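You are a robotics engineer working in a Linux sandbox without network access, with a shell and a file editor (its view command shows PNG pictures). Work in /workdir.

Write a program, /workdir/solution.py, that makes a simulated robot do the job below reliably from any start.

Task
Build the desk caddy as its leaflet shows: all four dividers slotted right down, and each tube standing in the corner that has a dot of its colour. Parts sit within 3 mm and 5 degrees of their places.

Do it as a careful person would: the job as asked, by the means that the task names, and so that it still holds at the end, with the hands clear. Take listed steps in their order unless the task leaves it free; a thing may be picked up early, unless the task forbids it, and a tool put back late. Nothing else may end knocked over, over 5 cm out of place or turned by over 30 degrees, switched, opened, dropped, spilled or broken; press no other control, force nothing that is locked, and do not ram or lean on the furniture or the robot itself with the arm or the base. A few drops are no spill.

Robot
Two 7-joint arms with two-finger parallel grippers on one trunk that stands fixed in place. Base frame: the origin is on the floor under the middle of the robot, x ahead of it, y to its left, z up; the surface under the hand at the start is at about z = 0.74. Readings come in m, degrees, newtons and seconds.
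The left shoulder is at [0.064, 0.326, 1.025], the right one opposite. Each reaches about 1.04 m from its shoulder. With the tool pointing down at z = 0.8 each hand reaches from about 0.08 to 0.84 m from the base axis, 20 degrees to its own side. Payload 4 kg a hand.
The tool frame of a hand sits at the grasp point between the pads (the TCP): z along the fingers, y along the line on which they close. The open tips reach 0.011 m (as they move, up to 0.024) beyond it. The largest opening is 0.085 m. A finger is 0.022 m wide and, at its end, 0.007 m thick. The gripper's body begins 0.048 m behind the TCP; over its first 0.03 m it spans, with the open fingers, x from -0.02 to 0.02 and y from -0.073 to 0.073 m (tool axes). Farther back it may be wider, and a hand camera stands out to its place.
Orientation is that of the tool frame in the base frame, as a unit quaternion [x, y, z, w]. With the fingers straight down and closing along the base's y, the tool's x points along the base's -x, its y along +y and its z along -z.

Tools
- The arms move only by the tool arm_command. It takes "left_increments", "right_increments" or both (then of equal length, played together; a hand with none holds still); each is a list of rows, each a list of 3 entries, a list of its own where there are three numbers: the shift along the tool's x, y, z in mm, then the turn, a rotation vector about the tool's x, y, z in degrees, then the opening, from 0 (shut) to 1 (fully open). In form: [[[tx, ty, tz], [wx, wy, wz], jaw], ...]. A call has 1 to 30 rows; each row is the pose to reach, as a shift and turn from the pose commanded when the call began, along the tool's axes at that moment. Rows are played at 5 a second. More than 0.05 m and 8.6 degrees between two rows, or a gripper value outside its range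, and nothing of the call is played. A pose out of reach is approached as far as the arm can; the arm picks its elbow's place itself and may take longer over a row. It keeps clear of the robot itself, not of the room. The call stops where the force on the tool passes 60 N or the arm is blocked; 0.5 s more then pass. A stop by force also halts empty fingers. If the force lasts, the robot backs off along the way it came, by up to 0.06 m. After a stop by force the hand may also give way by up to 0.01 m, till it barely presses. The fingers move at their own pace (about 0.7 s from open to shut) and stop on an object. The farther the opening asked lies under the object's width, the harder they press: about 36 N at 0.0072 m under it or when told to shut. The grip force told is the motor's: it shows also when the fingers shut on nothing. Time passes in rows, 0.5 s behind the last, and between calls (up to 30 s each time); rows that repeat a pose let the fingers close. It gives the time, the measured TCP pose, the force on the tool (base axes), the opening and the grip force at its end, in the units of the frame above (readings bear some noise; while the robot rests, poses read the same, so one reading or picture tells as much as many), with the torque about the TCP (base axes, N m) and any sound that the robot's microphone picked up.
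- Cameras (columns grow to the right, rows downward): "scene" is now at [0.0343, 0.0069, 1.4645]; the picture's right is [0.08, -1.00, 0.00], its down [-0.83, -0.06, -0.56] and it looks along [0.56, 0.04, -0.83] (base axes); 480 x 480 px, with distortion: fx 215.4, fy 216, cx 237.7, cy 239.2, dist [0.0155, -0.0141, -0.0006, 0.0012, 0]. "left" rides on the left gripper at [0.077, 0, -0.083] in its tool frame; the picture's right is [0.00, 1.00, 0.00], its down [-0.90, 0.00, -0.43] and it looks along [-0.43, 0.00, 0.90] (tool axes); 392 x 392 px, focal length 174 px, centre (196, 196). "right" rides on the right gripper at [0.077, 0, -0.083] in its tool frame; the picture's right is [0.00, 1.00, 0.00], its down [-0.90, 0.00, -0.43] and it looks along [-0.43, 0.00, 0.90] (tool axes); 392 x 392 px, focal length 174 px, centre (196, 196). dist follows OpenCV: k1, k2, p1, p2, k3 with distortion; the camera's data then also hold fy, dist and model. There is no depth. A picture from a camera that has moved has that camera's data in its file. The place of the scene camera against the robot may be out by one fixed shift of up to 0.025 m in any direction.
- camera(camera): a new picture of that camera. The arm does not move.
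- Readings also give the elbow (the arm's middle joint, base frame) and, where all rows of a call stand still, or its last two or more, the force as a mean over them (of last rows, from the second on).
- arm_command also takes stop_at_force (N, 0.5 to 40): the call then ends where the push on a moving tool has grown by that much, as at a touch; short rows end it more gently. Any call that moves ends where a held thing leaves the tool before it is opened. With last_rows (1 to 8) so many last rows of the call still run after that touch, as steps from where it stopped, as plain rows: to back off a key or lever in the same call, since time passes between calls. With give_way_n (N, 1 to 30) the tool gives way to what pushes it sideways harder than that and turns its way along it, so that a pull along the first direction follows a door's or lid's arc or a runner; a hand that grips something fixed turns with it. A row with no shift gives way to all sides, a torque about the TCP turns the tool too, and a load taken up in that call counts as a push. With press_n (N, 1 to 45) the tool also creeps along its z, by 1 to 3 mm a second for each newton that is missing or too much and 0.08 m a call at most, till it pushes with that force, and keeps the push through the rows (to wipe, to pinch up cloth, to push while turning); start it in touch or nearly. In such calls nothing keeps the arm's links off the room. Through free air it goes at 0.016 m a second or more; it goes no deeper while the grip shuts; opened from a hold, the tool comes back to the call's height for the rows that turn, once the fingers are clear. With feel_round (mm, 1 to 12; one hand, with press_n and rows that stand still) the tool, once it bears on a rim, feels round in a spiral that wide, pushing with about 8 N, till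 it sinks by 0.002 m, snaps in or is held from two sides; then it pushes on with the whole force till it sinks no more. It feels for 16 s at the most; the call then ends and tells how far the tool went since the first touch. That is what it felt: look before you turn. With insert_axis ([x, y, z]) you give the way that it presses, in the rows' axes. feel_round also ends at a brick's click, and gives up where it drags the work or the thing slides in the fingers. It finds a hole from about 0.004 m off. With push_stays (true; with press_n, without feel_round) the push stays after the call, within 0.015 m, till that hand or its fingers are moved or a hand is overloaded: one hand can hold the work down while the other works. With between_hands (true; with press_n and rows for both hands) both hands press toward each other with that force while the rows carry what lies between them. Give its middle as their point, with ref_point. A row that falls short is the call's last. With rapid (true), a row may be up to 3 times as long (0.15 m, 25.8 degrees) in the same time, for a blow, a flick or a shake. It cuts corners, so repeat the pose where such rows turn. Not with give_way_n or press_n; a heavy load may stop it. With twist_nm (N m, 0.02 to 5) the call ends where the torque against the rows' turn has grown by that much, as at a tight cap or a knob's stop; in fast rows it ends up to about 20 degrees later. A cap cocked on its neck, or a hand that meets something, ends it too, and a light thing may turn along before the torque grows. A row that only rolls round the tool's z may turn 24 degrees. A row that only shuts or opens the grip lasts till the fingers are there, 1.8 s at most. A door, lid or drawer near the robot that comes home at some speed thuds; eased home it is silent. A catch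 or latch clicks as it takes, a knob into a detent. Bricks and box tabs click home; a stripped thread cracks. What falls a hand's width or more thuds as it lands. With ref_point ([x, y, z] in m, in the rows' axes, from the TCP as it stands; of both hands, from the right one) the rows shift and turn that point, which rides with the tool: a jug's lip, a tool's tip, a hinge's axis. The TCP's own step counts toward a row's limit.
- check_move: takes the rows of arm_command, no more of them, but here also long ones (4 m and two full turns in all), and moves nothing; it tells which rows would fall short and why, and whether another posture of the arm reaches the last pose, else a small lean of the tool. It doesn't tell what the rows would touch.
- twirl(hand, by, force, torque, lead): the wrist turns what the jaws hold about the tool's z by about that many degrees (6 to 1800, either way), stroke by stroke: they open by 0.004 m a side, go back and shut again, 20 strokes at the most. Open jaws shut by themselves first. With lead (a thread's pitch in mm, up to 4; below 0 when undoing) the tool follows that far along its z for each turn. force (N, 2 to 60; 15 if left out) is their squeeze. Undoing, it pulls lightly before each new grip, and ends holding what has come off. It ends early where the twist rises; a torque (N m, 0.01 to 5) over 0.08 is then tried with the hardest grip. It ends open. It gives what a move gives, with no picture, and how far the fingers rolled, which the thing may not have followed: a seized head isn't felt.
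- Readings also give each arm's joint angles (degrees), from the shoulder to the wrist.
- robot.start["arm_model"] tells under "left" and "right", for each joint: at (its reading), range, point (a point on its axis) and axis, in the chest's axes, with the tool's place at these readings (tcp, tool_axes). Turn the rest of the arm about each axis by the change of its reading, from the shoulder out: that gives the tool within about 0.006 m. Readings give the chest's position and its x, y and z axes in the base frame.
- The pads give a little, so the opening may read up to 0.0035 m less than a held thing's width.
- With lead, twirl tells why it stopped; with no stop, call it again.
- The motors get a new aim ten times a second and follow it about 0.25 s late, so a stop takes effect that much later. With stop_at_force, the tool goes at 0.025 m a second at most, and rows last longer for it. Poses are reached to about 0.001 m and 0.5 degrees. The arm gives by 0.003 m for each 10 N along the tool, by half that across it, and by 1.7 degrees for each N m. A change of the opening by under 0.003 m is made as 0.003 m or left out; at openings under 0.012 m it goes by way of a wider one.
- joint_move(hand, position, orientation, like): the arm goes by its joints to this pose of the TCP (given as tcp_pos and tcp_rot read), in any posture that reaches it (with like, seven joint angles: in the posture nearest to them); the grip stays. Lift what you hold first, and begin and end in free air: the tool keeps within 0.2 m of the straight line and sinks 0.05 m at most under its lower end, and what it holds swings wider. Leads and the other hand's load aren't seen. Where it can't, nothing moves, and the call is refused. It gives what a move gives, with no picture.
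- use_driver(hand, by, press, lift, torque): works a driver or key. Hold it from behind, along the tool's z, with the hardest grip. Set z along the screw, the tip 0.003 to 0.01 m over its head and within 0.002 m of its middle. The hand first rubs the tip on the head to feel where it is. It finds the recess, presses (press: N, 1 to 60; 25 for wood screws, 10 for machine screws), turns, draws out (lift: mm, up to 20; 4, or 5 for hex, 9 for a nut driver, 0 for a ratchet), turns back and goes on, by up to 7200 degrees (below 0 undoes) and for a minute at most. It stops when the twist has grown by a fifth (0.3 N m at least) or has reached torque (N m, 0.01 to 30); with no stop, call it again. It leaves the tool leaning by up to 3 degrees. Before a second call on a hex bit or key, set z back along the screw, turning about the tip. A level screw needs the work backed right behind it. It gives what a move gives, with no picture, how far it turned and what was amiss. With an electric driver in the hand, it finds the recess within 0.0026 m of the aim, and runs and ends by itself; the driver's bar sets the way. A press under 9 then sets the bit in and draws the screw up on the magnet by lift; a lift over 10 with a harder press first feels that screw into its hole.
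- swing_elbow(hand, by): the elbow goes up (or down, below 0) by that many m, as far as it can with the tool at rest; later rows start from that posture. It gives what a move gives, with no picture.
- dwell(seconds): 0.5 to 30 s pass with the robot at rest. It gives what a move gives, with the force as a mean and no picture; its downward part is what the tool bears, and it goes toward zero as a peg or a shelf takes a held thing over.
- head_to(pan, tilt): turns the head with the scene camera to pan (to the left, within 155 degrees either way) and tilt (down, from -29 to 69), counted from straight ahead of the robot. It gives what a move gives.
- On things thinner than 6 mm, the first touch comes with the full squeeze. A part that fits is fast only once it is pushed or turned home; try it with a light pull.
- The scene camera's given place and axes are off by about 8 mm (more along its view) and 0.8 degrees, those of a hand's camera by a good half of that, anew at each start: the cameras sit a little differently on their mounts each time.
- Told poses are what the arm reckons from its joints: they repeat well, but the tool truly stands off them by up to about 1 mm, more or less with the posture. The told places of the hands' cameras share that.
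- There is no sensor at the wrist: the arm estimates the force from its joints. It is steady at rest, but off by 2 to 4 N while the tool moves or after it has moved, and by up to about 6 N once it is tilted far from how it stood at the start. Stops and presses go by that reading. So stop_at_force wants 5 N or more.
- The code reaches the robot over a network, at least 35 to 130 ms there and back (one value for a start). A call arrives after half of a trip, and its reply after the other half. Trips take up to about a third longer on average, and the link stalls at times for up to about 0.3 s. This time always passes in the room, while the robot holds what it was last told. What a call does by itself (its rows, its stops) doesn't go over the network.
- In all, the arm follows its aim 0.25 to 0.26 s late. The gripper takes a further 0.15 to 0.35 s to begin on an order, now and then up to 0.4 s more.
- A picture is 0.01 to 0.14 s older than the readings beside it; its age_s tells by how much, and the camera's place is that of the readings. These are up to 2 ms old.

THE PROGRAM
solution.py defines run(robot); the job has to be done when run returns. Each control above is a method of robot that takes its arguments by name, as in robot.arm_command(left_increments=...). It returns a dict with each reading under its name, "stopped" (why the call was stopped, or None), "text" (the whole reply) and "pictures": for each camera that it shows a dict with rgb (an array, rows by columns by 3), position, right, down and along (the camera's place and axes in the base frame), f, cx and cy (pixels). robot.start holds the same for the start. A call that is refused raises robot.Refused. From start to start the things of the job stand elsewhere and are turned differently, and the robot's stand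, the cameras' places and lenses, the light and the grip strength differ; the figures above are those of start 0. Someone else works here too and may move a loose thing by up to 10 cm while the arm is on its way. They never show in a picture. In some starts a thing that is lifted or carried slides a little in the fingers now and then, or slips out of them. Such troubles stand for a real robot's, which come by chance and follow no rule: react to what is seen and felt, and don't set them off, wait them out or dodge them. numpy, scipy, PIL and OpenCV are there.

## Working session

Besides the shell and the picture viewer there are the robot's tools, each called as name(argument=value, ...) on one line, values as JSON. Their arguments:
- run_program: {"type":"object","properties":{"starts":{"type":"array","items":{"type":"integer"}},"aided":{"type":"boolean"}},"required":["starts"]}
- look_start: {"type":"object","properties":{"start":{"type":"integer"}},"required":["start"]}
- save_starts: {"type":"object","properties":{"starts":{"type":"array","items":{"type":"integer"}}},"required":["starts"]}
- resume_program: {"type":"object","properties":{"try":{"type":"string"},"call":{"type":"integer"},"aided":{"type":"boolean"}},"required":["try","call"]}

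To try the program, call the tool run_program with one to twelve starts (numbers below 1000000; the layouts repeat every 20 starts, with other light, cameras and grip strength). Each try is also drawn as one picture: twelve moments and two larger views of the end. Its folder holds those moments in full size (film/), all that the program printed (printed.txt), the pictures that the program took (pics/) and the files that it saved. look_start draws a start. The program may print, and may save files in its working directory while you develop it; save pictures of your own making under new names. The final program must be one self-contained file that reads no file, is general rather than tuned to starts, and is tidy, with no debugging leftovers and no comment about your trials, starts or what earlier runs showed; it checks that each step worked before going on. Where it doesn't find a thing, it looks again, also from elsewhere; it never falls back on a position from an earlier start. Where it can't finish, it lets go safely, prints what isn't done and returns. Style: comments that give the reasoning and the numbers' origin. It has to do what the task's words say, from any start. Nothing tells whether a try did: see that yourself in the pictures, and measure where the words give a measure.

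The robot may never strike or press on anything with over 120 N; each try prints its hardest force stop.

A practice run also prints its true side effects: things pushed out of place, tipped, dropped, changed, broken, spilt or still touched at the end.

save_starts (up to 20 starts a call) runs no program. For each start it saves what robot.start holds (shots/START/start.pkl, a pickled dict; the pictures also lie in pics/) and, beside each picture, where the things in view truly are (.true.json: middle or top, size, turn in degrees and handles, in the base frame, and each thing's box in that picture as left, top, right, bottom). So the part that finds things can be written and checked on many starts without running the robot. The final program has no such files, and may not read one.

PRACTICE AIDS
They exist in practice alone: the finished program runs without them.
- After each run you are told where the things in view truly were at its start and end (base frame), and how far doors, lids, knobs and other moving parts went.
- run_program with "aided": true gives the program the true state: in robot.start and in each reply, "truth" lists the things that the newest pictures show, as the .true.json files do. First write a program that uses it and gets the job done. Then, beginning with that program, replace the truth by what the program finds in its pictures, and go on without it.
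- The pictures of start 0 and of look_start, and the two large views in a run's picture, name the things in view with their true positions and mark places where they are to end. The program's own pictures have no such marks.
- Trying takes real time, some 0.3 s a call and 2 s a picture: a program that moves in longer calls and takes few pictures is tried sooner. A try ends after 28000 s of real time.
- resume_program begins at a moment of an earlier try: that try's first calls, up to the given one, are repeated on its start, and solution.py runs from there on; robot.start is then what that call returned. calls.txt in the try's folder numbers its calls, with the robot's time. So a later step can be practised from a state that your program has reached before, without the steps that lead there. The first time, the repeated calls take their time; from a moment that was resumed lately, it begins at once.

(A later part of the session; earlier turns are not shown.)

```bash
cd /workdir && cat src/a_geometry.py
```

```text
"""Builds the desk caddy: three short dividers, the long one, then the tall and the short tubes.

Every thing is a known shape whose pose is fitted to the hand cameras' pictures. One hand carries
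a part while the other's camera watches it over its place. Each step starts from what is seen, so
a part that was moved, or that slipped from the fingers, is found again and fetched where it lies.

Lengths are in metres and angles in degrees. Sizes of things were measured in close pictures.
"""
import collections
import contextlib
import functools
import itertools

import cv2
import numpy as np
from scipy.spatial import cKDTree
from scipy.spatial.transform import Rotation

MM = 0.001
X, Y, Z = np.eye(3)
TABLE_Z = 0.74              # from the task
MAT_Z = TABLE_Z + 9 * MM    # the blue mat's top
TALLEST = MAT_Z + 116 * MM  # the long divider's handle in the shell; no part stands higher


class Setback(Exception):
    """A step did not work; the work goes on from a fresh look."""


# ---------------------------------------------------------------------------------------------
# Poses: 4 x 4 matrices that take a thing's own coordinates to the base frame.

def frame(position=(0, 0, 0), axes=np.eye(3)):
    pose = np.eye(4)
    pose[:3, :3], pose[:3, 3] = axes, position
    return pose


def spin(axis, degrees):
    return frame(axes=cv2.Rodrigues(np.radians(degrees) * np.asarray(axis, float))[0])


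def inverse(pose):
    return frame(-pose[:3, 3] @ pose[:3, :3], pose[:3, :3].T)


def moved(pose, points):
    """The points under one pose, or under each of an array of poses."""
    return points @ np.swapaxes(pose[..., :3, :3], -1, -2) + pose[..., None, :3, 3]


def nudged(pose, step):
    """The pose shifted by step[:3] and turned by step[3:], both in its own axes."""
    return pose @ frame(step[:3]) @ spin(step[3:], 1)


def rotation_between(a, b):
    """The rotation vector, in a's axes, that turns pose a into pose b."""
    return Rotation.from_matrix(a[:3, :3].T @ b[:3, :3]).as_rotvec(degrees=True)


def step_between(a, b):
    """The step that nudges pose a to pose b."""
    return np.r_[(inverse(a) @ b)[:3, 3], rotation_between(a, b)]


def within(step, mm, degrees):
    return np.linalg.norm(step[:3]) < mm * MM and np.linalg.norm(step[3:]) < degrees


def unit(vector):
    return vector / np.maximum(np.linalg.norm(vector, axis=-1, keepdims=True), 1e-12)


def dot(a, b):
    return (a * b).sum(-1)


def angle(a, b):
    return np.degrees(np.arccos(np.clip(dot(unit(a), unit(b)), -1, 1)))


def bearing(vector):
    return np.degrees(np.arctan2(vector[..., 1], vector[..., 0]))


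def wrapped(degrees):
    return (degrees + 180) % 360 - 180


def tipping(a, b):
    """The shortest turn that takes direction a to direction b."""
    return spin(unit(np.cross(a, b)), angle(a, b))


def pointing_down(heading, lean=0):
    """Tool axes with the camera toward `heading`; a positive lean tips the wrist that way too."""
    return spin(Z, heading) @ spin(Y, lean) @ spin(X, 180)


def spread(shift, turn):
    """How unsure a pose is: mm along and degrees about its own axes (one number for all three)."""
    return np.r_[np.broadcast_to(shift, 3) * MM, np.broadcast_to(turn, 3)]


def pose_grid(xs, ys, zs, turns):
    """All combinations of these coordinates and turns, as an array of poses."""
    places = np.array(list(itertools.product(xs, ys, zs)))
    poses = np.tile(np.float32(turns), (len(places), 1, 1))
    poses[:, :3, 3] = np.repeat(places, len(turns), axis=0)
    return poses


def trace(corners, step):
    """Evenly spaced points round a closed polygon, and its direction at each."""
    points, along = [], []
    for a, b in zip(corners, np.roll(corners, -1, axis=0)):
        count = max(1, round(np.linalg.norm(b - a) / step))
        points += [a + (b - a) * (k + 0.5) / count for k in range(count)]
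        along += [unit(b - a)] * count
    return np.array(points), np.array(along)


def rectangle(half_x, half_y, z, step):
    """Points and directions anticlockwise round a level rectangle."""
    signs = np.array([(1, -1), (1, 1), (-1, 1), (-1, -1)])
    return trace(np.c_[signs * (half_x, half_y), np.full(4, z)], step)


# ---------------------------------------------------------------------------------------------
# Things. Each has boxes (what it fills), skin (points on its surface), edges (what a picture of
# it is fitted to) and probes (points whose colour tells that it is there).

# A stretch of outline as one eye sees it: the colour on the thing's side, points, the directions
# along it and outward, and for each point the way to a crease that runs just inside it.
Edge = collections.namedtuple("Edge", "colour points along outward crease", defaults=[0])


def box(x, y, z):
    """A box from three ranges in mm; a single number h stands for -h to h."""
    return np.array([(-r, r) if np.isscalar(r) else sorted(r) for r in (x, y, z)]).T * MM


class Thing:
    def __init__(self, name, boxes):
        self.name, self.boxes, self.pose = name, np.array(boxes), None

    @property
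    def place(self):
        return self.pose[:3, 3]

    def corners(self):
        return np.array([c for low, high in self.boxes for c in itertools.product(*zip(low, high))])

    def ridges(self):
        """The boxes' edges, as pairs of ends."""
        return np.array([(a, b) for corners in self.corners.reshape(-1, 8, 3)
                         for a, b in itertools.combinations(corners, 2) if (a != b).sum() == 1])

    def skin(self):
        # Points 6 mm apart: the thinnest part of the hand, a 7 mm finger, can't pass between them.
        points = []
        for low, high in self.boxes:
            ticks = [np.linspace(a, b, 2 + int((b - a) / (6 * MM))) for a, b in zip(low, high)]
            grid = np.stack(np.meshgrid(*ticks), -1).reshape(-1, 3)
            points.append(grid[((grid == low) | (grid == high)).any(1)])
        return np.concatenate(points)

    def depth_of(self, points):
        """How far these points (own frame) lie outside the thing; negative inside."""
        outside = np.maximum(self.boxes[:, None, 0] - points, points - self.boxes[:, None, 1])
        distance = np.linalg.norm(np.maximum(outside, 0), axis=2) + np.minimum(outside.max(2), 0)
        return distance.min(0)


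class Board(Thing):
    """The blue mat with its four racks; its frame is the middle of the mat's top."""
    HALF = np.array([170, 380]) * MM
    # Each rack is a slotted block, 10.5 mm longer at each end than the divider that stands in it.
    RACKS = np.array([(-70, 260, 0), (-10, 260, 0), (50, 260, 0), (123, 260, 0)]) * MM

    def __init__(self):
        super().__init__("board", [box((x - 12, x + 12), (y - half, y + half), (0, 16))
                                   for (x, y, _), half in zip(self.RACKS / MM, (56.5, 56.5, 56.5, 105))])
        tops = [rack + (0, y, 16 * MM) for rack in self.RACKS for y in (-0.04, 0, 0.04)]
        self.probes = [(rectangle(*self.HALF - 8 * MM, 0, 0.06)[0], "grey", 1),
                       (rectangle(*self.HALF + 8 * MM, -9 * MM, 0.06)[0], "card", 1), (np.array(tops), "card", 0.5)]

    def edges(self, eye):
        # Where the mat's side is in sight, the outline runs along its foot.
        points, along = rectangle(*self.HALF, 0, 20 * MM)
        outward = np.cross(along, Z)
        points[dot(eye - points, outward) > 0, 2] = TABLE_Z - MAT_Z
        return [Edge("grey", points, along, outward)]


class Leaflet(Thing):
    """The front of the leaflet's stand; its frame is the middle of its foot, z up the sheet."""
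    SLOPE = spin(Y, 20)

    def __init__(self):
        super().__init__("leaflet", [box((0, 4), 210, (0, 282))])
        margin = [(0, y, 6) for y in range(-200, 201, 40)]
        margin += [(0, y, z) for y in (-204, 204) for z in (30, 60, 90, 120, 150)]
        table = [(-10, y, 0) for y in range(-200, 201, 40)]
        table += [(x, y, 0) for y in (-222, 222) for x in (0, 10, 20)]
        self.probes = [(np.array(margin) * MM, "grey", 1),
                       (moved(inverse(self.SLOPE), np.array(table) * MM), "card", 1)]


class Shell(Thing):
    """The pink tray; its frame is the middle of its underside, y along its length."""
    HALF = np.array([50.9, 99.4]) * MM
    WALL, RIM, FLOOR = 4.3 * MM, 46 * MM, 3.5 * MM
    SLOT_PITCH = 48.4 * MM
    CORNER = np.array([24.2, 72.6]) * MM    # middle of a corner cell, and of its dot

    def __init__(self):
        boxes = [box(47, 95, (0, 3.5))]
        for s in (-1, 1):
            boxes += [box((s * 46.7, s * 50.7), 99.2, (0, 46)), box(50.7, (s * 95.2, s * 99.2), (0, 46)),
                      box(5, (s * 92.2, s * 95.2), (0, 46))]
            boxes += [box((s * 43.7, s * 46.7), (y - 5, y + 5), (0, 46)) for y in (-48.4, 0, 48.4)]
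        super().__init__("shell", boxes)
        wall = self.HALF - self.WALL / 2
        self.probes = [(rectangle(*wall, 42 * MM, 0.04)[0], "pink", 1),
                       (rectangle(*wall, 12 * MM, 0.06)[0], "pink", 0.5),
                       (rectangle(*(wall + 10 * MM), self.RIM, 0.06)[0], "pink", -0.3),
                       (rectangle(*(wall + 45 * MM), 0, 0.08)[0], "grey", 0.5),
                       (rectangle(10 * MM, 40 * MM, 20 * MM, 0.04)[0], "card", 0.5)]

    def edges(self, eye):
        edges = []
        for half, side in ((self.HALF, 1), (self.HALF - self.WALL, -1)):
            points, along = rectangle(*half, self.RIM, 5 * MM)
            edges.append(Edge("rim", points, along, side * np.cross(along, Z)))
        return edges


class Card(Thing):
    """A divider; its frame is its middle, x along it, z up and y through it."""
    THICKNESS, WING = 3.2 * MM, 41 * MM     # the wings stand as high as the short dividers
    symmetries = np.array([np.eye(4), spin(Z, 180)])
    unsure = spread(2, 2)

    def __init__(self, name, long):
        self.long = long
        if long:
            self.length, self.height = 189 * MM, 112 * MM
            boxes = [box(94.5, 1.6, (-56, -15)), box(43, 1.6, (-15, 56))]
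            half = [(1.8, -35), (3.2, -56), (45.2, -56), (46.6, -35), (50.2, -35), (51.6, -56),
                    (94.5, -56), (94.5, -15), (46, -15), (40, 42), (34.5, 52), (25, 56)]
            holes = [[(18, 41), (24, 38.5), (26.6, 32), (24, 25.5), (18, 23)]]
            sides = [((-94.5, -56), (94.5, -56)), half[6:8], half[7:9], half[8:10]]
        else:
            self.length, self.height = 92 * MM, 41 * MM
            boxes = [box(46, 1.6, 20.5)]
            half = [(46, -20.5), (46, 20.5), (4, 20.5), (2, 18), (1.8, -0.5)]
            holes = []
            sides = [((-46, -20.5), (46, -20.5)), half[:2]]
        super().__init__(name, boxes)
        self.sides = np.insert(np.array(sides), 1, 0, axis=2) * MM  # straight ones, none alike
        # Only the right half is listed above; the left one mirrors it.
        loops = [np.array([(x, 0, z) for x, z in side] + [(-x, 0, z) for x, z in side[::-1]]) * MM
                 for side in [half] + holes]
        self.outline, self.along = map(np.concatenate, zip(*(trace(p, 3 * MM) for p in loops)))
        self.outward = np.cross(Y, self.along)

    def edges(self, eye):
        # The silhouette runs where the eye sees either the face or the cut edge, but not both.
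        cut_seen = dot(eye - self.outline, self.outward) > 0
        edges = []
        for side in (-1, 1):
            on = cut_seen != (side * eye[1] > self.THICKNESS / 2)
            across = side * self.THICKNESS * Y
            crease = -across * cut_seen[on, None] * (side * eye[1] < -self.THICKNESS)
            edges.append(Edge("card", self.outline[on] + across / 2, self.along[on],
                              unit(self.outward[on] + side * Y), crease))
        return edges


class Tube(Thing):
    """A paper tube; its frame is its middle, z along it. Both ends are alike."""
    RADIUS, BORE = 21 * MM, 19 * MM
    BAND = 8 * MM, 13 * MM      # a white band lies this far from each end
    symmetries = np.array([spin(X, flip) @ spin(Z, turn) for flip in (0, 180) for turn in range(0, 360, 15)])
    unsure = spread(3, (3, 3, 0))

    def __init__(self, colour, height):
        self.colour, self.height = colour, height
        steps = np.radians([20, 45, 70])
        super().__init__(colour + " tube", [box(22 * np.cos(a), 22 * np.sin(a), height / MM / 2)
                                            for a in steps])
        # Any point near the axis shows the tube's colour from the side, whichever side that is.
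        axis = [(x, y, z * height) for x, y in ((14 * MM, 0), (-14 * MM, 0), (0, 14 * MM), (0, -14 * MM))
                for z in (-0.28, 0, 0.28)]
        around = [p for z in (-0.25, 0.25) for p in self.ring(np.arange(0, 360, 60), z * height, 30 * MM)]
        ends = [(0, 0, s * (height / 2 + 14 * MM)) for s in (-1, 1)]
        self.probes = [(np.array(axis), colour, 1), (np.array(around + ends), colour, -0.6)]

    @staticmethod
    def ring(degrees, z, radius):
        turns = np.radians(degrees)
        return np.c_[radius * np.cos(turns), radius * np.sin(turns), np.full(len(turns), z)]

    def skin(self):
        levels = np.linspace(-self.height / 2, self.height / 2, 2 + int(self.height / (6 * MM)))
        return np.concatenate([self.ring(np.arange(0, 360, 15), z, self.RADIUS) for z in levels])

    def edges(self, eye):
        def arc(colour, degrees, z, radius, outward):
            radial = self.ring(degrees, 0, 1)
            out = outward[0] * radial + outward[1] * Z
            return Edge(colour, self.ring(degrees, z, radius), np.cross(Z, radial), out)

        # The side that is seen lies within `seen` degrees of the eye's bearing.
        toward = bearing(eye)
        seen = np.degrees(np.arccos(min(1, self.RADIUS / np.hypot(eye[0], eye[1]))))
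        near = toward + np.linspace(-0.8, 0.8, 9) * seen
        edges = []
        for end in (-1, 1):
            z = end * self.height / 2
            distance = np.linalg.norm(eye - z * Z)
            # The strip beyond the band blurs away where it looks narrower than 0.03 rad (5 pixels).
            stripes = [(self.BAND[1], 1), (self.BAND[0], -1), (0, 1)]
            if self.BAND[0] * (np.hypot(eye[0], eye[1]) - self.RADIUS) / distance ** 2 < 0.03:
                stripes = stripes[:1]
            if seen > 30:
                edges += [arc(self.colour, near, z - end * inset, self.RADIUS, (0, end * side))
                           for inset, side in stripes]
            if end * (eye[2] - z) > 0.4 * distance:
                edges.append(arc("light", np.arange(0, 360, 15), z, self.BORE, (-1, 0)))
        if seen > 30:
            levels = np.arange(-self.height / 2 + 16 * MM, self.height / 2 - 15 * MM, 4 * MM)
            for side in (-1, 1):
                radial = self.ring(np.full(len(levels), toward + side * seen), 0, 1)
                edges.append(Edge(self.colour, radial * self.RADIUS + levels[:, None] * Z, Z, radial))
        return edges


def tip_reach(width):
    """How far the fingertips stand beyond the TCP: 24 mm shut, 11 mm open, on a 57 mm link."""
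    link = 57.15 * MM
    return 24.3 * MM - link + np.sqrt(link ** 2 - (width / 2 - 5.1 * MM) ** 2)


@functools.lru_cache(None)
def hand_shape(width_mm):
    """The gripper, its camera and the wrist in the tool frame, at this opening."""
    pad, tip = width_mm / 2, tip_reach(width_mm * MM) / MM
    boxes = [box(20, 62 + width_mm / 8, (-100, -48)),   # linkage: 73 mm to each side when open
             box(39, 44, (-160, -66)),                  # motor
             box((55, 95), 18, (-112, -76)),            # camera
             box((30, 90), 48, (-200, -135)),           # the wrist's own camera bar
             box(48, 48, (-350, -140))]                 # wrist
    for s in (-1, 1):
        boxes += [box(11, (s * pad, s * (pad + 7.5)), (tip - 19, tip)),
                  box(12, (s * pad, s * (pad + 14)), (tip - 37, tip - 19)),
                  box(19.5, (s * (pad + 1), s * (pad + 32)), (-48, tip - 37))]
    return Thing("hand", boxes)
```

```bash
cd /workdir && cat src/b_vision.py
```

```text
# ---------------------------------------------------------------------------------------------
# Pictures, and fitting things to them.

# Colours as (log R/G, log B/G), which shade leaves alone; a camera's cast moves them by some 0.05.
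# "card" is also the table's wood, "grey" the mat and white paper.
COLOURS = {"blue": (-0.42, 0.50), "green": (-0.55, -0.66), "purple": (0.40, 0.63),
           "yellow": (0.21, -1.20), "pink": (0.44, 0.08), "card": (0.23, -0.42), "grey": (-0.03, 0.0)}


def sampled(image, pixels):
    """The image between its pixels, at an array (..., n, 2) of places."""
    flat = np.float32(pixels).reshape(-1, pixels.shape[-2], 2)
    parts = [cv2.remap(image, flat[k:k + 30000], None, cv2.INTER_LINEAR, borderMode=cv2.BORDER_REPLICATE)
             for k in range(0, len(flat), 30000)]   # remap takes under 32768 rows
    return np.concatenate(parts).reshape(pixels.shape[:-1] + image.shape[2:])


def first_hits(eye, rays, solids):
    """How far each ray (unit length) goes before it enters one of the (thing, pose) solids."""
    nearest = np.full(len(rays), np.inf, np.float32)
    for thing, pose in solids:
        start = (eye - pose[:3, 3]) @ pose[:3, :3]
        slope = np.float32(1 / (pose[:3, :3].T @ rays.T + 1e-9))
        for low, high in np.float32(thing.boxes - start):
            a, b = low[:, None] * slope, high[:, None] * slope
            enter, leave = np.minimum(a, b).max(0), np.maximum(a, b).min(0)
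            nearest = np.where((enter > 0) & (enter < leave), np.minimum(nearest, enter), nearest)
    return nearest


class View:
    """A picture, where it was taken from, and the hands as they stood then."""

    def __init__(self, picture, hands, arm=None):
        self.rgb = np.float32(picture["rgb"])
        self.told = frame(picture["position"],
                          np.column_stack([picture[k] for k in ("right", "down", "along")]))
        self.focal = np.array([picture["f"], picture.get("fy", picture["f"])])
        self.middle = np.array([picture["cx"], picture["cy"]]) - 0.5    # as an array index
        self.size = np.array(self.rgb.shape[1::-1])
        self.hands, self.arm = hands, arm
        self.anchor = np.eye(4)     # a correction for this one picture
        self.maps, self.depths = {}, {}

    @property
    def pose(self):
        if self.arm is None:
            return self.told
        return self.anchor @ frame(self.arm.offset) @ nudged(self.told, self.arm.mount)

    def pixels(self, points):
        """Points in the camera's frame as pixels. Only the scene camera's lens distorts, by
        under a pixel on the table, and that camera serves for rough places alone."""
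        return points[..., :2] / np.maximum(points[..., 2:], MM) * self.focal + self.middle

    def rays(self, pixels):
        slopes = (pixels - self.middle) / self.focal
        return unit(np.c_[slopes, np.ones(len(slopes))]) @ self.pose[:3, :3].T

    def shows(self, pixels, border=3):
        return ((pixels > border) & (pixels < self.size - 1 - border)).all(-1)

    def hides(self, points, solids):
        """Which points (base frame) lie behind a hand or a solid; 2 mm allow for touching."""
        eye = self.pose[:3, 3]
        distance = np.linalg.norm(points - eye, axis=1)
        return first_hits(eye, unit(points - eye), self.hands + solids) < distance - 2 * MM

    def depth_map(self, solids):
        """The distance to the nearest hand or solid, for every second pixel."""
        grid = np.stack(np.meshgrid(*(np.arange(0, n, 2) for n in self.size)), -1)
        rays, depth = self.rays(grid.reshape(-1, 2)), np.inf
        for thing, pose in self.hands + solids:
            key = thing, (inverse(self.pose) @ pose).tobytes()
            if key not in self.depths:
                self.depths[key] = first_hits(self.pose[:3, 3], rays, [(thing, pose)])
            depth = np.minimum(depth, self.depths[key])
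        return depth.reshape(grid.shape[:2])

    def likeness(self, colour):
        """An image that is about 1 higher on this colour than off it."""
        if not self.maps:
            log = np.log(cv2.GaussianBlur(self.rgb, (0, 0), 0.6) + 6)
            chroma = np.dstack([log[..., 0] - log[..., 1], log[..., 2] - log[..., 1]])
            distance = np.array([np.linalg.norm(chroma - np.float32(c), axis=2) for c in COLOURS.values()])
            for k, name in enumerate(COLOURS):
                other = np.delete(distance, k, 0).min(0)
                self.maps[name] = np.clip(2 * other / (other + distance[k]) - 0.5, 0, 1)
            self.maps["light"] = 2 * log.mean(2)
            # The rim is both brighter than the walls and redder than the mat.
            self.maps["rim"] = self.rgb @ np.float32([1, -0.7, 0.2]) / 30
        return self.maps[colour]

    def find_edges(self, thing, pose, reach, solids):
        """Looks across each visible edge point, `reach` pixels each way, for the edge in the
        picture. Gives the points, where the edge is, its normal, and 0 to 1 for how clear it is."""
        to_camera = inverse(self.pose) @ pose
        edges = thing.edges(inverse(to_camera)[:3, 3])
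        if not edges:
            return None
        colours = np.repeat([edge.colour for edge in edges], [len(edge.points) for edge in edges])
        points, along, outward, crease = (
            np.concatenate([np.broadcast_to(edge[k], edge.points.shape) for edge in edges]) for k in (1, 2, 3, 4))
        local = moved(to_camera, points)
        pixels = self.pixels(local)
        tangent = self.pixels(moved(to_camera, points + along * MM)) - pixels
        normal = unit(tangent[:, ::-1] * (1, -1))
        across = ((self.pixels(moved(to_camera, points + outward * MM)) - pixels) * normal).sum(1)
        normal *= np.sign(across)[:, None]
        # An edge that is seen end-on has no sides to tell apart.
        scale = MM * self.focal[0] / np.maximum(local[:, 2], MM)
        keep = (np.linalg.norm(tangent, axis=1) > 0.25 * scale) & (np.abs(across) > 0.12 * scale)
        keep &= self.shows(pixels) & ~self.hides(moved(pose, points), solids)
        if not keep.any():
            return None
        colours, points, crease, pixels, normal = (a[keep] for a in (colours, points, crease, pixels, normal))

        offsets = np.arange(-reach - 3.5, reach + 3.6, 0.5)
        line = pixels[:, None] + offsets[:, None] * normal[:, None]
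        beside = 1.2 * (normal[:, ::-1] * (1, -1))[:, None]
        rgb = sum(sampled(self.rgb, line + k * beside) for k in (-1, 0, 1)) / 3
        like = np.empty(line.shape[:2])
        for colour in set(colours):
            like[colours == colour] = sampled(self.likeness(colour), line[colours == colour])
        # Blur mixes the colours at an edge, so they are read from 1 to 2.5 pixels to each side.
        # Card also meets card, so there a change of shade alone counts for half.
        around = np.lib.stride_tricks.sliding_window_view(like, 11, axis=1)
        inside, outside = around[..., :4].max(2), around[..., 7:].min(2)
        gate = inside - np.where(colours == "card", 0.5, 1)[:, None] * outside
        change = np.linalg.norm(rgb[:, 6:-4] - rgb[:, 4:-6], axis=2)
        offsets = offsets[5:-5]
        contrast = change / (0.12 * rgb[:, 5:-5].max(2) + 5)
        peaks = (change[:, 1:-1] >= change[:, :-2]) & (change[:, 1:-1] >= change[:, 2:])
        merit = (peaks * (np.tanh(contrast) * np.clip(gate, 0, 1))[:, 1:-1])
        best = np.argmax(merit * np.exp(-0.5 * (offsets[1:-1] / reach) ** 2), axis=1)
        rows = np.arange(len(best))
        before, top, after = (change[rows, best + k] for k in range(3))
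        vertex = 0.5 * (after - before) / np.maximum(2 * top - before - after, 1e-6)
        found = offsets[best + 1] + 0.5 * np.clip(vertex, -0.5, 0.5)
        # With card beyond it too, what was found may be the crease and not the outline.
        to_crease = dot(self.pixels(moved(to_camera, points + crease)) - pixels, normal)
        points = points + crease * ((outside[rows, best + 1] > 0.5) & (abs(found - to_crease) < abs(found)))[:, None]
        return points, pixels + found[:, None] * normal, normal, np.clip(merit[rows, best] / 0.35, 0, 1)


class Fit:
    """A pose fitted to the edges in some views.

    `unsure` holds the pose to its first guess (see spread; 0 fixes a direction). The camera mount
    of the arm given as `calibrate` is fitted along with it. `support` is the share of the visible
    outline that the pictures bear out, `seen` the number of visible outline points.
    """
    MOUNT_UNSURE = spread(5, 0.6)   # from the task

    def __init__(self, thing, guess, views, solids, unsure, reaches=(5, 3, 2, 1.5), calibrate=None):
        sigma = np.r_[unsure, self.MOUNT_UNSURE * bool(calibrate)]
        state = np.r_[np.zeros(6), calibrate.mount if calibrate else np.zeros(6)]
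        free = np.flatnonzero(sigma)
        self.pose, self.support, self.seen = guess, 0, 0

        def adopt(state):
            self.pose = nudged(guess, state[:6])
            if calibrate:
                calibrate.mount = state[6:].copy()

        def misses(state):
            adopt(state)
            return np.concatenate([dot(view.pixels(moved(inverse(view.pose) @ self.pose, points)) - found, normal)
                                   for view, (points, found, normal, _) in marks])

        for reach in reaches:
            marks = [(view, view.find_edges(thing, self.pose, reach, solids)) for view in views]
            marks = [(view, edges) for view, edges in marks if edges]
            if not marks:
                self.support = self.seen = 0
                return
            clear = np.concatenate([edges[3] for _, edges in marks])
            miss = misses(state)
            slopes = np.column_stack([(misses(state + 0.01 * change) - miss) / 0.01
                                      for change in np.diag(sigma)[free]])
            # Blur makes a thing look up to half a pixel fatter or thinner all round. Left out, that
            # would be taken for distance, above all on a divider that is seen edge on.
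            owner = np.repeat(np.arange(len(marks)), [len(edges[3]) for _, edges in marks])
            slopes = np.c_[slopes, 0.5 * np.eye(len(marks))[owner]]
            strayed = np.r_[state[free] / sigma[free], np.zeros(len(marks))]
            step = np.zeros(len(strayed))
            for _ in range(6):
                # Cauchy weights shed wrong edges. Neighbouring points err alike, so each counts
                # as if it were good to a pixel only.
                weight = clear / (1 + ((miss + slopes @ step) / (0.3 * reach)) ** 2)
                normal = slopes.T @ (weight[:, None] * slopes) + np.eye(len(step))
                step = -np.linalg.solve(normal, slopes.T @ (weight * miss) + strayed)
            state[free] += step[:len(free)] * sigma[free]
            adopt(state)
            self.support, self.seen = np.mean(clear * (np.abs(miss + slopes @ step) < 1.2)), len(clear)

    @property
    def merit(self):
        """The support, marked down where little of the outline is in sight."""
        return self.support * self.seen / (self.seen + 8)


class Search:
    """Finds a thing roughly by trying many poses; a subclass scores them."""

    def __init__(self, views, solids):
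        self.views = views
        self.depths = [view.depth_map(solids) for view in views]

    def sights(self, poses, points):
        """For each view: the points' pixels under each pose, also as indices, and which are in sight."""
        world = np.float32(np.tensordot(poses[:, :3], np.c_[points, np.ones(len(points))], (2, 1)))
        world = np.ascontiguousarray(world.transpose(1, 0, 2)).reshape(3, -1)
        for view, depth in zip(self.views, self.depths):
            to_camera = np.float32(inverse(view.pose))
            local = (to_camera[:3, :3] @ world + to_camera[:3, 3:]).reshape(3, len(poses), -1)
            x, y = (local[k] / np.maximum(local[2], MM) * float(view.focal[k]) + float(view.middle[k]) for k in (0, 1))
            column, row = (np.int32(np.clip(at + 0.5, 0, int(size) - 1)) for at, size in zip((x, y), view.size))
            inside = (np.abs(x - column) < 1) & (np.abs(y - row) < 1) & (local[2] > 0)
            visible = inside & ((local ** 2).sum(0) < (depth[row >> 1, column >> 1] + 4 * MM) ** 2)
            yield view, np.dstack([x, y]), (row, column), visible

    def scores(self, poses):
        raise NotImplementedError

    def polished(self, pose, unsure):
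        """Climbs the score from this pose by shrinking random steps (base axes)."""
        random = np.random.default_rng(0)
        for scale in (1, 1, 0.7, 0.5, 0.35, 0.25):
            steps = random.normal(size=(120, 6)) * unsure * scale
            poses = np.tile(pose, (len(steps), 1, 1))
            poses[1:, :3, :3] = Rotation.from_rotvec(steps[1:, 3:], degrees=True).as_matrix() @ pose[:3, :3]
            poses[1:, :3, 3] += steps[1:, :3]
            scores = self.scores(poses)
            pose = poses[np.argmax(scores)]
        return pose, scores.max()

    def best(self, poses, unsure, count=1, apart=0.03):
        """The `count` best (pose, score) among these poses, polished and `apart` from each other."""
        scores = np.concatenate([self.scores(poses[k:k + 20000]) for k in range(0, len(poses), 20000)])
        found = []
        while len(found) < count and scores.max() > -np.inf:
            pose = np.float64(poses[np.argmax(scores)])
            scores[np.linalg.norm(poses[:, :3, 3] - pose[:3, 3], axis=1) < apart] = -np.inf
            found.append(self.polished(pose, unsure))
        return sorted(found, key=lambda entry: -entry[1])


class ColourSearch(Search):
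    """Scores a pose by how well the probes, (points, colour, weight) each, land on their colours."""

    def __init__(self, probes, views, solids):
        super().__init__(views, solids)
        self.probes = probes

    def scores(self, poses):
        total = 0
        for points, colour, weight in self.probes:
            # Half a view of nothing is counted in, so that a pose that is hardly in sight can't win.
            gained, counted = 0, 0.5
            for view, _, index, visible in self.sights(poses, points):
                gained += (view.likeness(colour)[index] * visible).mean(1)
                counted += visible.mean(1)
            total += weight * gained / counted
        return total / sum(max(weight, 0) for _, _, weight in self.probes)


class LineSearch(Search):
    """Scores a divider's pose by the straight edges that no known thing accounts for.

    Colour alone won't do, as the shell's floor, the racks and the table all look like card.
    """

    def __init__(self, card, views, solids):
        super().__init__(views, solids)
        self.card = card
        every = len(card.outline) // 24
        self.points, self.along = card.outline[::every], card.along[::every]
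        self.lines = [self.new_lines(view, solids) for view in views]
        self.trees = [cKDTree(self.edgels(*self.strung(lines, 1.5)[:2])) for lines in self.lines]

    @staticmethod
    def edgels(pixels, along):
        """Place and direction as one point, in which 6 degrees count as much as a pixel."""
        x, y = np.moveaxis(unit(along), -1, 0)
        return np.concatenate([pixels, 5 * np.stack([x * x - y * y, 2 * x * y], -1)], -1)

    @staticmethod
    def strung(lines, step):
        """Points about `step` apart on lines (pairs of ends), their direction and their line's number."""
        spans = lines[:, 1] - lines[:, 0]
        counts = np.int32(np.linalg.norm(spans, axis=1) / step) + 1
        owner = np.repeat(np.arange(len(lines)), counts)
        share = (np.arange(len(owner)) - (np.cumsum(counts) - counts)[owner] + 0.5) / counts[owner]
        return lines[owner, 0] + share[:, None] * spans[owner], unit(spans)[owner], owner

    def new_lines(self, view, solids):
        # Card differs from the mat most in blue, and from its own shadow most in red.
        detector = cv2.createLineSegmentDetector()
        found = [detector.detect(np.uint8(view.rgb[..., channel]))[0] for channel in (0, 2)]
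        lines = np.concatenate([np.zeros((0, 1, 4))] + [f for f in found if f is not None]).reshape(-1, 2, 2)
        lines = lines[np.linalg.norm(lines[:, 1] - lines[:, 0], axis=1) > 9]
        pixels, along, owner = self.strung(lines, 3)
        aside = 2 * along[:, ::-1] * (1, -1)
        on_card = np.maximum(*(sampled(view.likeness("card"), pixels + s * aside) for s in (-1, 1))) > 0.5

        known = np.concatenate([moved(pose, thing.ridges) for thing, pose in solids])
        points, direction, _ = self.strung(known, 2 * MM)
        visible = ~view.hides(points, solids)
        a, b = (view.pixels(moved(inverse(view.pose), (points + step * direction)[visible])) for step in (0, MM))
        unexplained = cKDTree(self.edgels(a, b - a)).query(self.edgels(pixels, along))[0] > 2.2
        on_hand = first_hits(view.pose[:3, 3], view.rays(pixels), view.hands[:1]) < np.inf
        good = np.bincount(owner, on_card & unexplained & ~on_hand, len(lines))
        return lines[good > 0.5 * np.bincount(owner, minlength=len(lines))]

    def closeness(self, poses, points, along):
        """How near these points come to new lines of their direction: 0 to 1 for each pose."""
        gained, counted = 0, 0.7
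        for tree, (_, pixels, _, visible), (_, ahead, _, _) in zip(
                self.trees, self.sights(poses, points), self.sights(poses, points + along * MM)):
            distance = tree.query(self.edgels(pixels, ahead - pixels), distance_upper_bound=5)[0]
            gained += (np.clip(1 - distance / 5, 0, 1) * visible).mean(1)
            counted += visible.mean(1)
        return gained / counted

    def scores(self, poses):
        return self.closeness(poses, self.points, self.along)

    def spans(self, count=14):
        """The best-attested new edges in space, as (pose with x along the edge, length)."""
        ends = [np.zeros((0, 2, 3))]
        for (view, lines), (second, others) in itertools.permutations(zip(self.views, self.lines), 2):
            # A line in one view is cut with the plane that a line in another view spans.
            rays, bounds = (v.rays(ends_of.reshape(-1, 2)).reshape(-1, 2, 3)
                            for v, ends_of in ((view, lines), (second, others)))
            normals = unit(np.cross(bounds[:, 0], bounds[:, 1]))
            eye, base = view.pose[:3, 3], (second.pose - view.pose)[:3, 3]
            reach = (normals @ base)[:, None, None] / (np.einsum("nk,mek->nme", normals, rays) + 1e-9)
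            cut = eye + reach[..., None] * rays
            toward, middle = unit(cut.mean(2) - eye - base), unit(bounds.sum(1))
            keep = ((cut[..., 2] > TABLE_Z - 5 * MM) & (cut[..., 2] < TALLEST + 0.1) & (reach > 0)).all(2)
            keep &= np.einsum("nmk,nk->nm", toward, middle) > dot(bounds[:, 0], middle)[:, None]
            ends.append(cut[keep & (np.abs(normals @ unit(base)) > 0.25)[:, None]])
        ends = np.concatenate(ends)
        lengths = np.linalg.norm(ends[:, 1] - ends[:, 0], axis=1)
        fitting = (lengths > 18 * MM) & (lengths < self.card.length + 8 * MM)
        ends, lengths = ends[fitting], lengths[fitting]
        if not len(ends):
            return []
        # A stretch of the x axis from -1 to 1 stands for each edge; the matrix scales it to size.
        stretches = np.tile(np.eye(4), (len(ends), 1, 1))
        stretches[:, :3, 0], stretches[:, :3, 3] = (ends[:, 1] - ends[:, 0]) / 2, ends.mean(1)
        merits = self.closeness(stretches, np.linspace(-X, X, 7), 30 * X) ** 3 * np.sqrt(lengths)
        spans = []
        while len(spans) < count and merits.max() > 0:
            k = np.argmax(merits)
            pose = frame(ends[k].mean(0)) @ tipping(X, ends[k, 1] - ends[k, 0])
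            spans.append((pose, lengths[k]))
            local = np.abs(moved(inverse(pose), ends))
            merits[(local[..., 1:] < 4 * MM).all((1, 2)) & (local[..., 0].min(1) < lengths[k])] = 0
        return spans

    def guesses(self):
        """Each straight side of the card laid on each such edge, slid along it and turned about it."""
        turns = np.array([spin(Z, half) @ spin(X, degrees) for half in (0, 180)
                          for degrees in range(0, 360, 8 if self.card.long else 12)])
        poses = []
        for (span, length), (a, b) in itertools.product(self.spans(), self.card.sides):
            play = (np.linalg.norm(b - a) - length) / 2
            if play > -6 * MM:
                to_side = inverse(frame((a + b) / 2) @ tipping(X, b - a))
                poses += [span @ frame(slide * X) @ turns @ to_side
                          for slide in np.linspace(-play, play, 2 + int(abs(play) / (4 * MM)))]
        poses = np.concatenate(poses + [np.zeros((0, 4, 4))])
        return poses[moved(poses, self.card.corners)[..., 2].min(1) > TABLE_Z - 10 * MM]
```

```bash
cd /workdir && cat src/c_motion.py
```

```text
# ---------------------------------------------------------------------------------------------
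# The arms.

# The hand camera in the tool frame, as the task gives it.
CAMERA = frame((0.077, 0, -0.083)) @ spin(Y, -25.5) @ spin(Z, 90)
FULL_OPENING = 0.085
MARGIN = 11 * MM    # kept on the way: a few mm for the fits' errors, and more for a slide in the fingers


def tilt_and_heading(tool):
    """Splits the tool's turn into a tipping from straight down (a vector) and a heading."""
    tip = tipping(-Z, tool[:3, 2])
    return rotation_between(np.eye(4), tip), bearing(tip[:3, :3].T @ tool[:3, 0])


def raised(pose, z):
    return frame((pose[0, 3], pose[1, 3], z), pose[:3, :3])


def sweep(a, b, step, long_way=False):
    """Tool poses from a to b, `step` m and 7 degrees apart at most (a row may have 8.6)."""
    (tilt_a, heading), (tilt_b, heading_b) = tilt_and_heading(a), tilt_and_heading(b)
    turn = wrapped(heading_b - heading)
    if long_way:
        turn -= np.copysign(360, turn)
    shift = b[:3, 3] - a[:3, 3]
    count = int(np.ceil(max(1, np.linalg.norm(shift) / step,
                            (abs(turn) + 0.6 * np.linalg.norm(tilt_b - tilt_a)) / 7,
                            np.linalg.norm(tilt_b - tilt_a) / 6)))
    return [frame(a[:3, 3] + share * shift) @ spin(tilt_a + share * (tilt_b - tilt_a), 1)
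            @ pointing_down(heading + share * turn) for share in np.arange(1, count + 1) / count]


class Room:
    """What one hand has to keep clear of, as things stand."""

    def __init__(self, arm, without=(), foreseen=()):
        """`foreseen` lists (opening, tool pose, held part's pose) that the other hand will take."""
        self.arm, self.bench, other = arm, arm.bench, arm.other
        solids = self.bench.solids(arm.load, *without)
        self.hands = [] if other in without else [other.hand]
        for width, tool, load in foreseen:
            self.hands.append((hand_shape(round(width / MM)), tool))
            solids.append(load)
        self.bones = np.concatenate([np.zeros((0, 3))] + [other.bones(tool) for _, tool in self.hands])
        self.points = np.concatenate([np.zeros((0, 3))] + [moved(pose, thing.skin)
                                                           for thing, pose in solids + self.hands])

    def thing_gap(self, thing, pose):
        """The gap between this thing and the others, up to 30 mm."""
        local = (self.points - pose[:3, 3]) @ pose[:3, :3]
        low, high = thing.boxes[:, 0].min(0) - 30 * MM, thing.boxes[:, 1].max(0) + 30 * MM
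        local = local[((local > low) & (local < high)).all(1)]
        return thing.depth_of(local).min(initial=30 * MM)

    def ground_gap(self, thing, pose, high):
        """With `high`, the gap to the tallest part, wherever that may have been moved unseen."""
        corners = moved(pose, thing.corners)
        ground = TALLEST if high or self.bench.missing else self.bench.surface(corners)
        # The table ends 0.24 m beyond each end of the mat, on one side at a wall.
        side = 0.60 - np.abs(moved(inverse(self.bench.board.pose), corners)[:, 1]).max()
        return min((corners[:, 2] - ground).min(), side)

    def hand_gap(self, tool, width):
        """The smallest gap to things and to the other arm; the arms keep 0.11 m between their axes."""
        apart = np.linalg.norm(self.arm.bones(tool)[:, None] - self.bones, axis=2).min(initial=1)
        return min(self.thing_gap(hand_shape(round(width / MM)), tool), apart - 0.11)

    def gap(self, tool, width, high=False):
        return min(self.hand_gap(tool, width), self.ground_gap(hand_shape(round(width / MM)), tool, high))

    def moving_gap(self, tool, high=False):
        """The same for the hand as it is now, with what it holds."""
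        arm = self.arm
        gap = self.gap(tool, max(arm.width, arm.jaw), high)
        if arm.load:
            pose = tool @ arm.hold
            gap = min(gap, self.thing_gap(arm.load, pose), self.ground_gap(arm.load, pose, high))
        return gap


class Arm:
    # Shoulder to elbow, elbow to wrist, wrist to TCP: from robot.start["arm_model"].
    UPPER, FORE, HAND = 0.4208, 0.3143, 0.3095

    def __init__(self, bench, name):
        self.bench, self.name = bench, name
        self.side = 1 if name == "left" else -1
        self.shoulder = np.array([0.06, 0.335 * self.side, 1.025])
        self.other = None
        self.offset = np.zeros(3)       # by which this arm's told places are off
        self.mount = np.zeros(6)        # how the camera truly sits: a step from its told pose
        self.aim, self.jaw = self.pose, FULL_OPENING    # as last commanded
        self.load = self.hold = None    # the held part, and its pose in the tool frame
        self.grip = None                # the way in which it was taken
        self.tangled = False            # whether its posture kept it from a pose that should be in reach

    @property
    def pose(self):
        now = self.bench.readings
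        return frame(now[self.name + "_tcp_pos"] + self.offset,
                     Rotation.from_quat(now[self.name + "_tcp_rot"]).as_matrix())

    @property
    def width(self):
        return float(np.clip(self.bench.readings[self.name + "_grip_width"], 0, FULL_OPENING))

    @property
    def hand(self):
        return hand_shape(round(self.width / MM)), self.pose

    @property
    def rest(self):
        """In front of the arm's own shoulder, where it is in nobody's way, and far enough out that
        the upper arm leans forward: from upright it might go on the wrong way round."""
        return frame((0.47, 0.335 * self.side, 1.02)) @ pointing_down(0)

    # -- What the arm can reach ---------------------------------------------------------------

    def elbow_and_wrist(self, tools):
        """Both from the shoulder, with the elbow straight up as the arm likes it."""
        wrist = tools[..., :3, 3] - self.HAND * tools[..., :3, 2] - self.shoulder
        span = np.linalg.norm(wrist, axis=-1, keepdims=True)
        ahead = wrist / span
        foot = np.minimum((self.UPPER ** 2 - self.FORE ** 2 + span ** 2) / (2 * span), self.UPPER - MM)
        return foot * ahead + np.sqrt(self.UPPER ** 2 - foot ** 2) * unit(Z - ahead * ahead[..., 2:]), wrist

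    def bones(self, tool):
        """Points along the forearm and the wrist."""
        elbow, wrist = self.shoulder + self.elbow_and_wrist(tool)
        return np.r_[np.linspace(elbow, wrist, 8), np.linspace(wrist, tool[:3, 3] - 0.16 * tool[:3, 2], 4)]

    def joints(self, tools):
        """The seven joint angles, roughly, for a pose or for each of an array of poses."""
        def signed(a, b, axis):
            return np.degrees(np.arctan2(dot(np.cross(a, b), axis), dot(a, b)))

        upper, wrist = self.elbow_and_wrist(tools)
        fore, fingers = unit(wrist - upper), tools[..., :3, 2]
        elbow_axis, wrist_axis = unit(np.cross(upper, fore)), unit(np.cross(fore, fingers))
        twist, bend = self.side * signed(elbow_axis, wrist_axis, fore), angle(fore, fingers)
        roll = twist + self.side * signed(wrist_axis, -tools[..., :3, 1], fingers)
        # Near a straight wrist the arm swings its elbow instead of twisting the forearm. Its joint
        # readings show about the twist that a wrist bent by 35 degrees more would need.
        twist = np.degrees(np.arctan2(bend * np.sin(np.radians(twist)), bend * np.cos(np.radians(twist)) + 35))
        return np.stack([-self.side * bearing(wrist), signed(Z, upper, elbow_axis), np.zeros(wrist.shape[:-1]),
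                         angle(upper, fore), twist, bend, wrapped(roll - twist)], -1)

    def strain(self, tools):
        """How awkward poses are: 0 in the middle of the joints' ranges, infinite out of reach."""
        # Well inside the ranges of the arm model, and clear of the upright upper arm, the straight
        # elbow and the straight wrist, where other joints would have to spin.
        low, high = np.array([(-180, 3, -90, 24, -85, 0, -152), (180, 120, 90, 138, 85, 108, 152)])
        q = self.joints(tools)
        spare = np.minimum(q - low, high - q)
        return np.where(spare.min(-1) > 0, (np.clip(1 - spare / 30, 0, 1) ** 2).sum(-1), np.inf)

    # -- Plain moves --------------------------------------------------------------------------

    def holds(self):
        """Whether something keeps the fingers apart; empty, they read within 0.6 mm of their aim."""
        return self.width > self.jaw + 1.3 * MM

    def play(self, poses, feel=None):
        """Runs through these tool poses. With `feel` (N) it ends at a touch and then gives True."""
        for first in range(0, len(poses), 30):
            part = poses[first:first + 30]
            rows = [[((inverse(self.aim) @ pose)[:3, 3] / MM).tolist(),
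                     rotation_between(self.aim, pose).tolist(), self.jaw / FULL_OPENING] for pose in part]
            options = {"stop_at_force": feel} if feel else {}
            stopped = self.bench.call("arm_command", **{self.name + "_increments": rows}, **options)["stopped"]
            miss = step_between(part[-1], self.pose)
            astray = not within(miss, 8, 3)
            # Rows count from the commanded pose, which isn't told. After a stop it is near the
            # measured one; else the reading corrects it by a part only, as friction scatters that.
            self.aim = self.pose if stopped or astray else nudged(part[-1], 0.3 * miss)
            self.tangled |= astray and not (stopped and feel)
            if stopped and self.load:
                self.bench.call("dwell", seconds=0.5)   # emptied fingers need a moment to shut
            self.bench.check_loads()
            if stopped and feel:
                return True
            if stopped or astray:
                raise Setback(f"the {self.name} hand was held up: {stopped or 'out of reach'}")
        return False

    def move(self, goal, step=15 * MM, feel=None):
        return self.play(sweep(self.aim, goal, step), feel)

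    def shift(self, by, step=15 * MM, feel=None):
        return self.move(frame(by) @ self.aim, step, feel)

    def approach(self, goal, step, feel, expected=0):
        """Moves until it touches, and gives whether it did. The force reading wanders by up to 4 N,
        so a touch that comes more than `expected` short of the goal has to come twice."""
        touched = self.move(goal, step, feel)
        if touched and np.linalg.norm((goal - self.pose)[:3, 3]) > expected:
            touched = self.move(goal, 2 * MM, feel)
        return touched

    def settle(self, goal):
        """Moves to the goal, then takes out what friction leaves (up to a millimetre)."""
        self.move(goal, 4 * MM)
        for _ in range(3):
            miss = step_between(self.pose, goal)
            if np.linalg.norm((goal - self.pose)[:2, 3]) < 0.35 * MM:
                break
            self.move(nudged(self.aim, 0.8 * miss))

    def clear_off(self, high=False):
        """Rises straight up, the way it came, until it has the usual room all round."""
        room = Room(self)
        for rise in np.arange(0, 0.2, 0.01):
            if room.moving_gap(frame(rise * Z) @ self.aim, high) > MARGIN:
                break
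        if rise:
            self.shift(rise * Z)

    def set_jaw(self, width):
        self.jaw = float(np.clip(width, 0, FULL_OPENING))
        self.play([self.aim])

    def let_go(self, width):
        self.load = None
        self.set_jaw(width)

    def unwind(self):
        """Goes to rest by the joints, into the posture that `joints` reckons with. Such a move may
        sink by 0.05 m and swing what is held, so the hand first rises well clear."""
        if self.aim[2, 3] < 1.0:
            with contextlib.suppress(Setback):
                self.move(raised(self.aim, 1.02))
        self.bench.call("joint_move", hand=self.name, position=self.rest[:3, 3].tolist(),
                        orientation=Rotation.from_matrix(self.rest[:3, :3]).as_quat().tolist(),
                        like=self.joints(self.rest).tolist())
        self.aim, self.tangled = self.pose, False

    # -- Moves round things -------------------------------------------------------------------

    def passes(self, poses, room, margin):
        """Whether all these poses are in reach, one after the other, and clear. An empty hand goes
        below the parts' tops only straight up or down."""
        poses = np.array(poses)
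        if np.isinf(self.strain(poses[2:])).any() or np.abs(np.diff(self.joints(poses), axis=0)).max() > 45:
            return False
        high = not self.load and not np.allclose(poses[0, :2], poses[-1, :2])
        return all(room.moving_gap(pose, high) > margin for pose in poses[:0:-1])

    def route(self, start, goal):
        """Legs (from, to, long way round) to the goal, or None. A metre of extra height costs as
        much as 6 of level way."""
        room, turns = Room(self), self.bench.ways(self, start, goal)
        margin = min(MARGIN, room.moving_gap(start), room.moving_gap(goal)) - MM
        level = max(start[2, 3], goal[2, 3])
        options = [(cost + 6 * extra, points, level + extra)
                   for points, cost in turns for extra in (0, 0.015, 0.03, 0.05, 0.08, 0.12, 0.17, 0.23)]
        ways = [[start, goal]] if not self.load else []
        for _, points, z in sorted(options, key=lambda option: option[0])[:400]:
            # The hand makes its whole turn on the first level leg.
            ways.append([start, raised(start, z), *(frame((*point, z), goal[:3, :3]) for point in points),
                         raised(goal, z), goal])
        winding = -self.side * (self.joints(goal) - self.joints(start))[[0, 6]].sum()
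        tried = {}
        for way in ways:
            legs = []
            for a, b in zip(way, way[1:]):
                if np.abs(a - b).max() < 0.5 * MM:
                    continue
                # The last joint has stops, so the hand may have to turn the long way round.
                turn = wrapped(tilt_and_heading(b)[1] - tilt_and_heading(a)[1])
                long_way = abs(turn) > 20 and abs(turn - winding) > 180
                key = a.tobytes(), b.tobytes()
                if key not in tried:
                    tried[key] = self.passes([a] + sweep(a, b, 15 * MM, long_way), room, margin)
                if not tried[key]:
                    break
                legs.append((a, b, long_way))
            else:
                return legs
        return None

    def reach(self, goal):
        """Travels to the goal clear of everything, if there is a way; the other hand makes room."""
        self.ask_room(goal)
        legs = self.route(self.aim, goal)
        if legs is None and self.other.make_way():
            legs = self.route(self.aim, goal)
        if legs is None and not self.load:
            halves = self.route(self.aim, self.rest), self.route(self.rest, goal)
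            legs = None if None in halves else halves[0] + halves[1]
        self.travel(legs or [])
        return legs is not None

    def go(self, goal):
        if not self.reach(goal):
            raise Setback(f"the {self.name} hand finds no clear way")

    def ask_room(self, tool):
        """Sends the other hand off if it stands within 15 mm of where this one is going."""
        room = Room(self, [thing for thing, _ in self.bench.solids()])
        if room.hand_gap(tool, max(self.width, self.jaw)) < 15 * MM:
            self.other.make_way()

    def make_way(self):
        """Takes an empty hand to its rest, and gives whether it moved."""
        if self.load or within(step_between(self.aim, self.rest), 20, 10):
            return False
        legs = self.route(self.aim, self.rest)
        self.travel(legs or [])
        return bool(legs)

    def travel(self, legs):
        for a, b, long_way in legs:
            # 0.1 m/s with a part, 0.2 m/s without; each leg ends at rest, so no corner is cut.
            self.play(sweep(a, b, (20 if self.load else 40) * MM, long_way))
            # Left alone, the elbow drifts round, toward the wall or the other arm.
            elbow = self.bench.readings[self.name + "_elbow"] - self.shoulder
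            if np.linalg.norm(elbow - self.elbow_and_wrist(self.aim)[0]) > 0.07:
                self.bench.call("swing_elbow", hand=self.name, by=0.2)

    # -- Looking ------------------------------------------------------------------------------

    def snap(self):
        # The hand still creeps by up to a millimetre when a move's call returns.
        self.bench.call("dwell", seconds=0.5)
        self.bench.check_loads()
        picture = self.bench.robot.camera(camera=self.name)["pictures"][self.name]
        return View(picture, [self.hand, self.other.hand], self)

    def viewpoints(self, points, azimuth, tilt, distance, heading, room, blinds):
        """Tool poses from which the camera sees these points past the `blinds`, as nearly as can be
        from the `azimuth` side, `tilt` from straight above and at this distance; the best first."""
        target = points.mean(0)
        wished = (spin(Z, azimuth) @ spin(Y, tilt))[:3, 2]
        now = tilt_and_heading(self.aim)[1]
        # The fingers fill the picture's lower part, so the target is put above its middle.
        right, down, far = np.array(list(itertools.product((-0.4, 0, 0.4), (-0.45, -0.2, 0.05), (1, 1.12, 1.25, 1.5)))).T
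        tools, costs = [], []
        for facing, lean in itertools.product(range(0, 360, 15), range(-50, 51, 10)):
            axes = pointing_down(facing, lean)
            turning = abs(wrapped(facing - now)) / 120 if heading is None else abs(wrapped(facing - heading)) / 25
            rays = unit(np.c_[right, down, np.ones(len(far))]) @ (axes @ CAMERA)[:3, :3].T
            poses = np.tile(axes, (len(far), 1, 1))
            poses[:, :3, 3] = target - distance * far[:, None] * rays - (axes @ CAMERA)[:3, 3]
            tools.append(poses)
            costs.append(np.linalg.norm(rays + wished, axis=1) / 0.25 + 5 * (far - 1) + abs(lean) / 50 + turning
                         + 1.5 * np.hypot(right, down + 0.2))
        tools, costs = np.concatenate(tools), np.concatenate(costs)
        lowest = moved(tools, hand_shape(85).corners)[..., 2].min(1)
        strain = self.strain(tools)
        easy = (strain < 0.8) & (lowest > TALLEST + MARGIN)
        for tool in tools[easy][np.argsort((costs + 2 * strain)[easy])[:1500]]:
            camera = tool @ CAMERA
            local = moved(inverse(camera), points)
            hits = first_hits(camera[:3, 3], unit(points - camera[:3, 3]), blinds + [(hand_shape(85), tool)])
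            # The picture spans 1.13 to each side for each 1 ahead.
            seen = (np.abs(local[:, :2]).max(1) < 1.05 * local[:, 2]) & (hits > np.linalg.norm(local, axis=1))
            if seen.mean() >= 0.75 and room.gap(tool, FULL_OPENING) > 22 * MM:
                yield tool

    def look(self, points, azimuth, tilt, distance, heading=None, room=None, blinds=None):
        """Goes to such a viewpoint and gives the picture, in a list that is empty if it can't."""
        room = room or Room(self, () if self.other.load else (self.other,))
        if Room(self).gap(self.aim, FULL_OPENING) > 5 * MM:
            self.jaw = FULL_OPENING
        tools = self.viewpoints(points, azimuth, tilt, distance, heading, room, blinds or room.hands)
        return [self.snap()] if any(map(self.reach, itertools.islice(tools, 0, 30, 10))) else []
```

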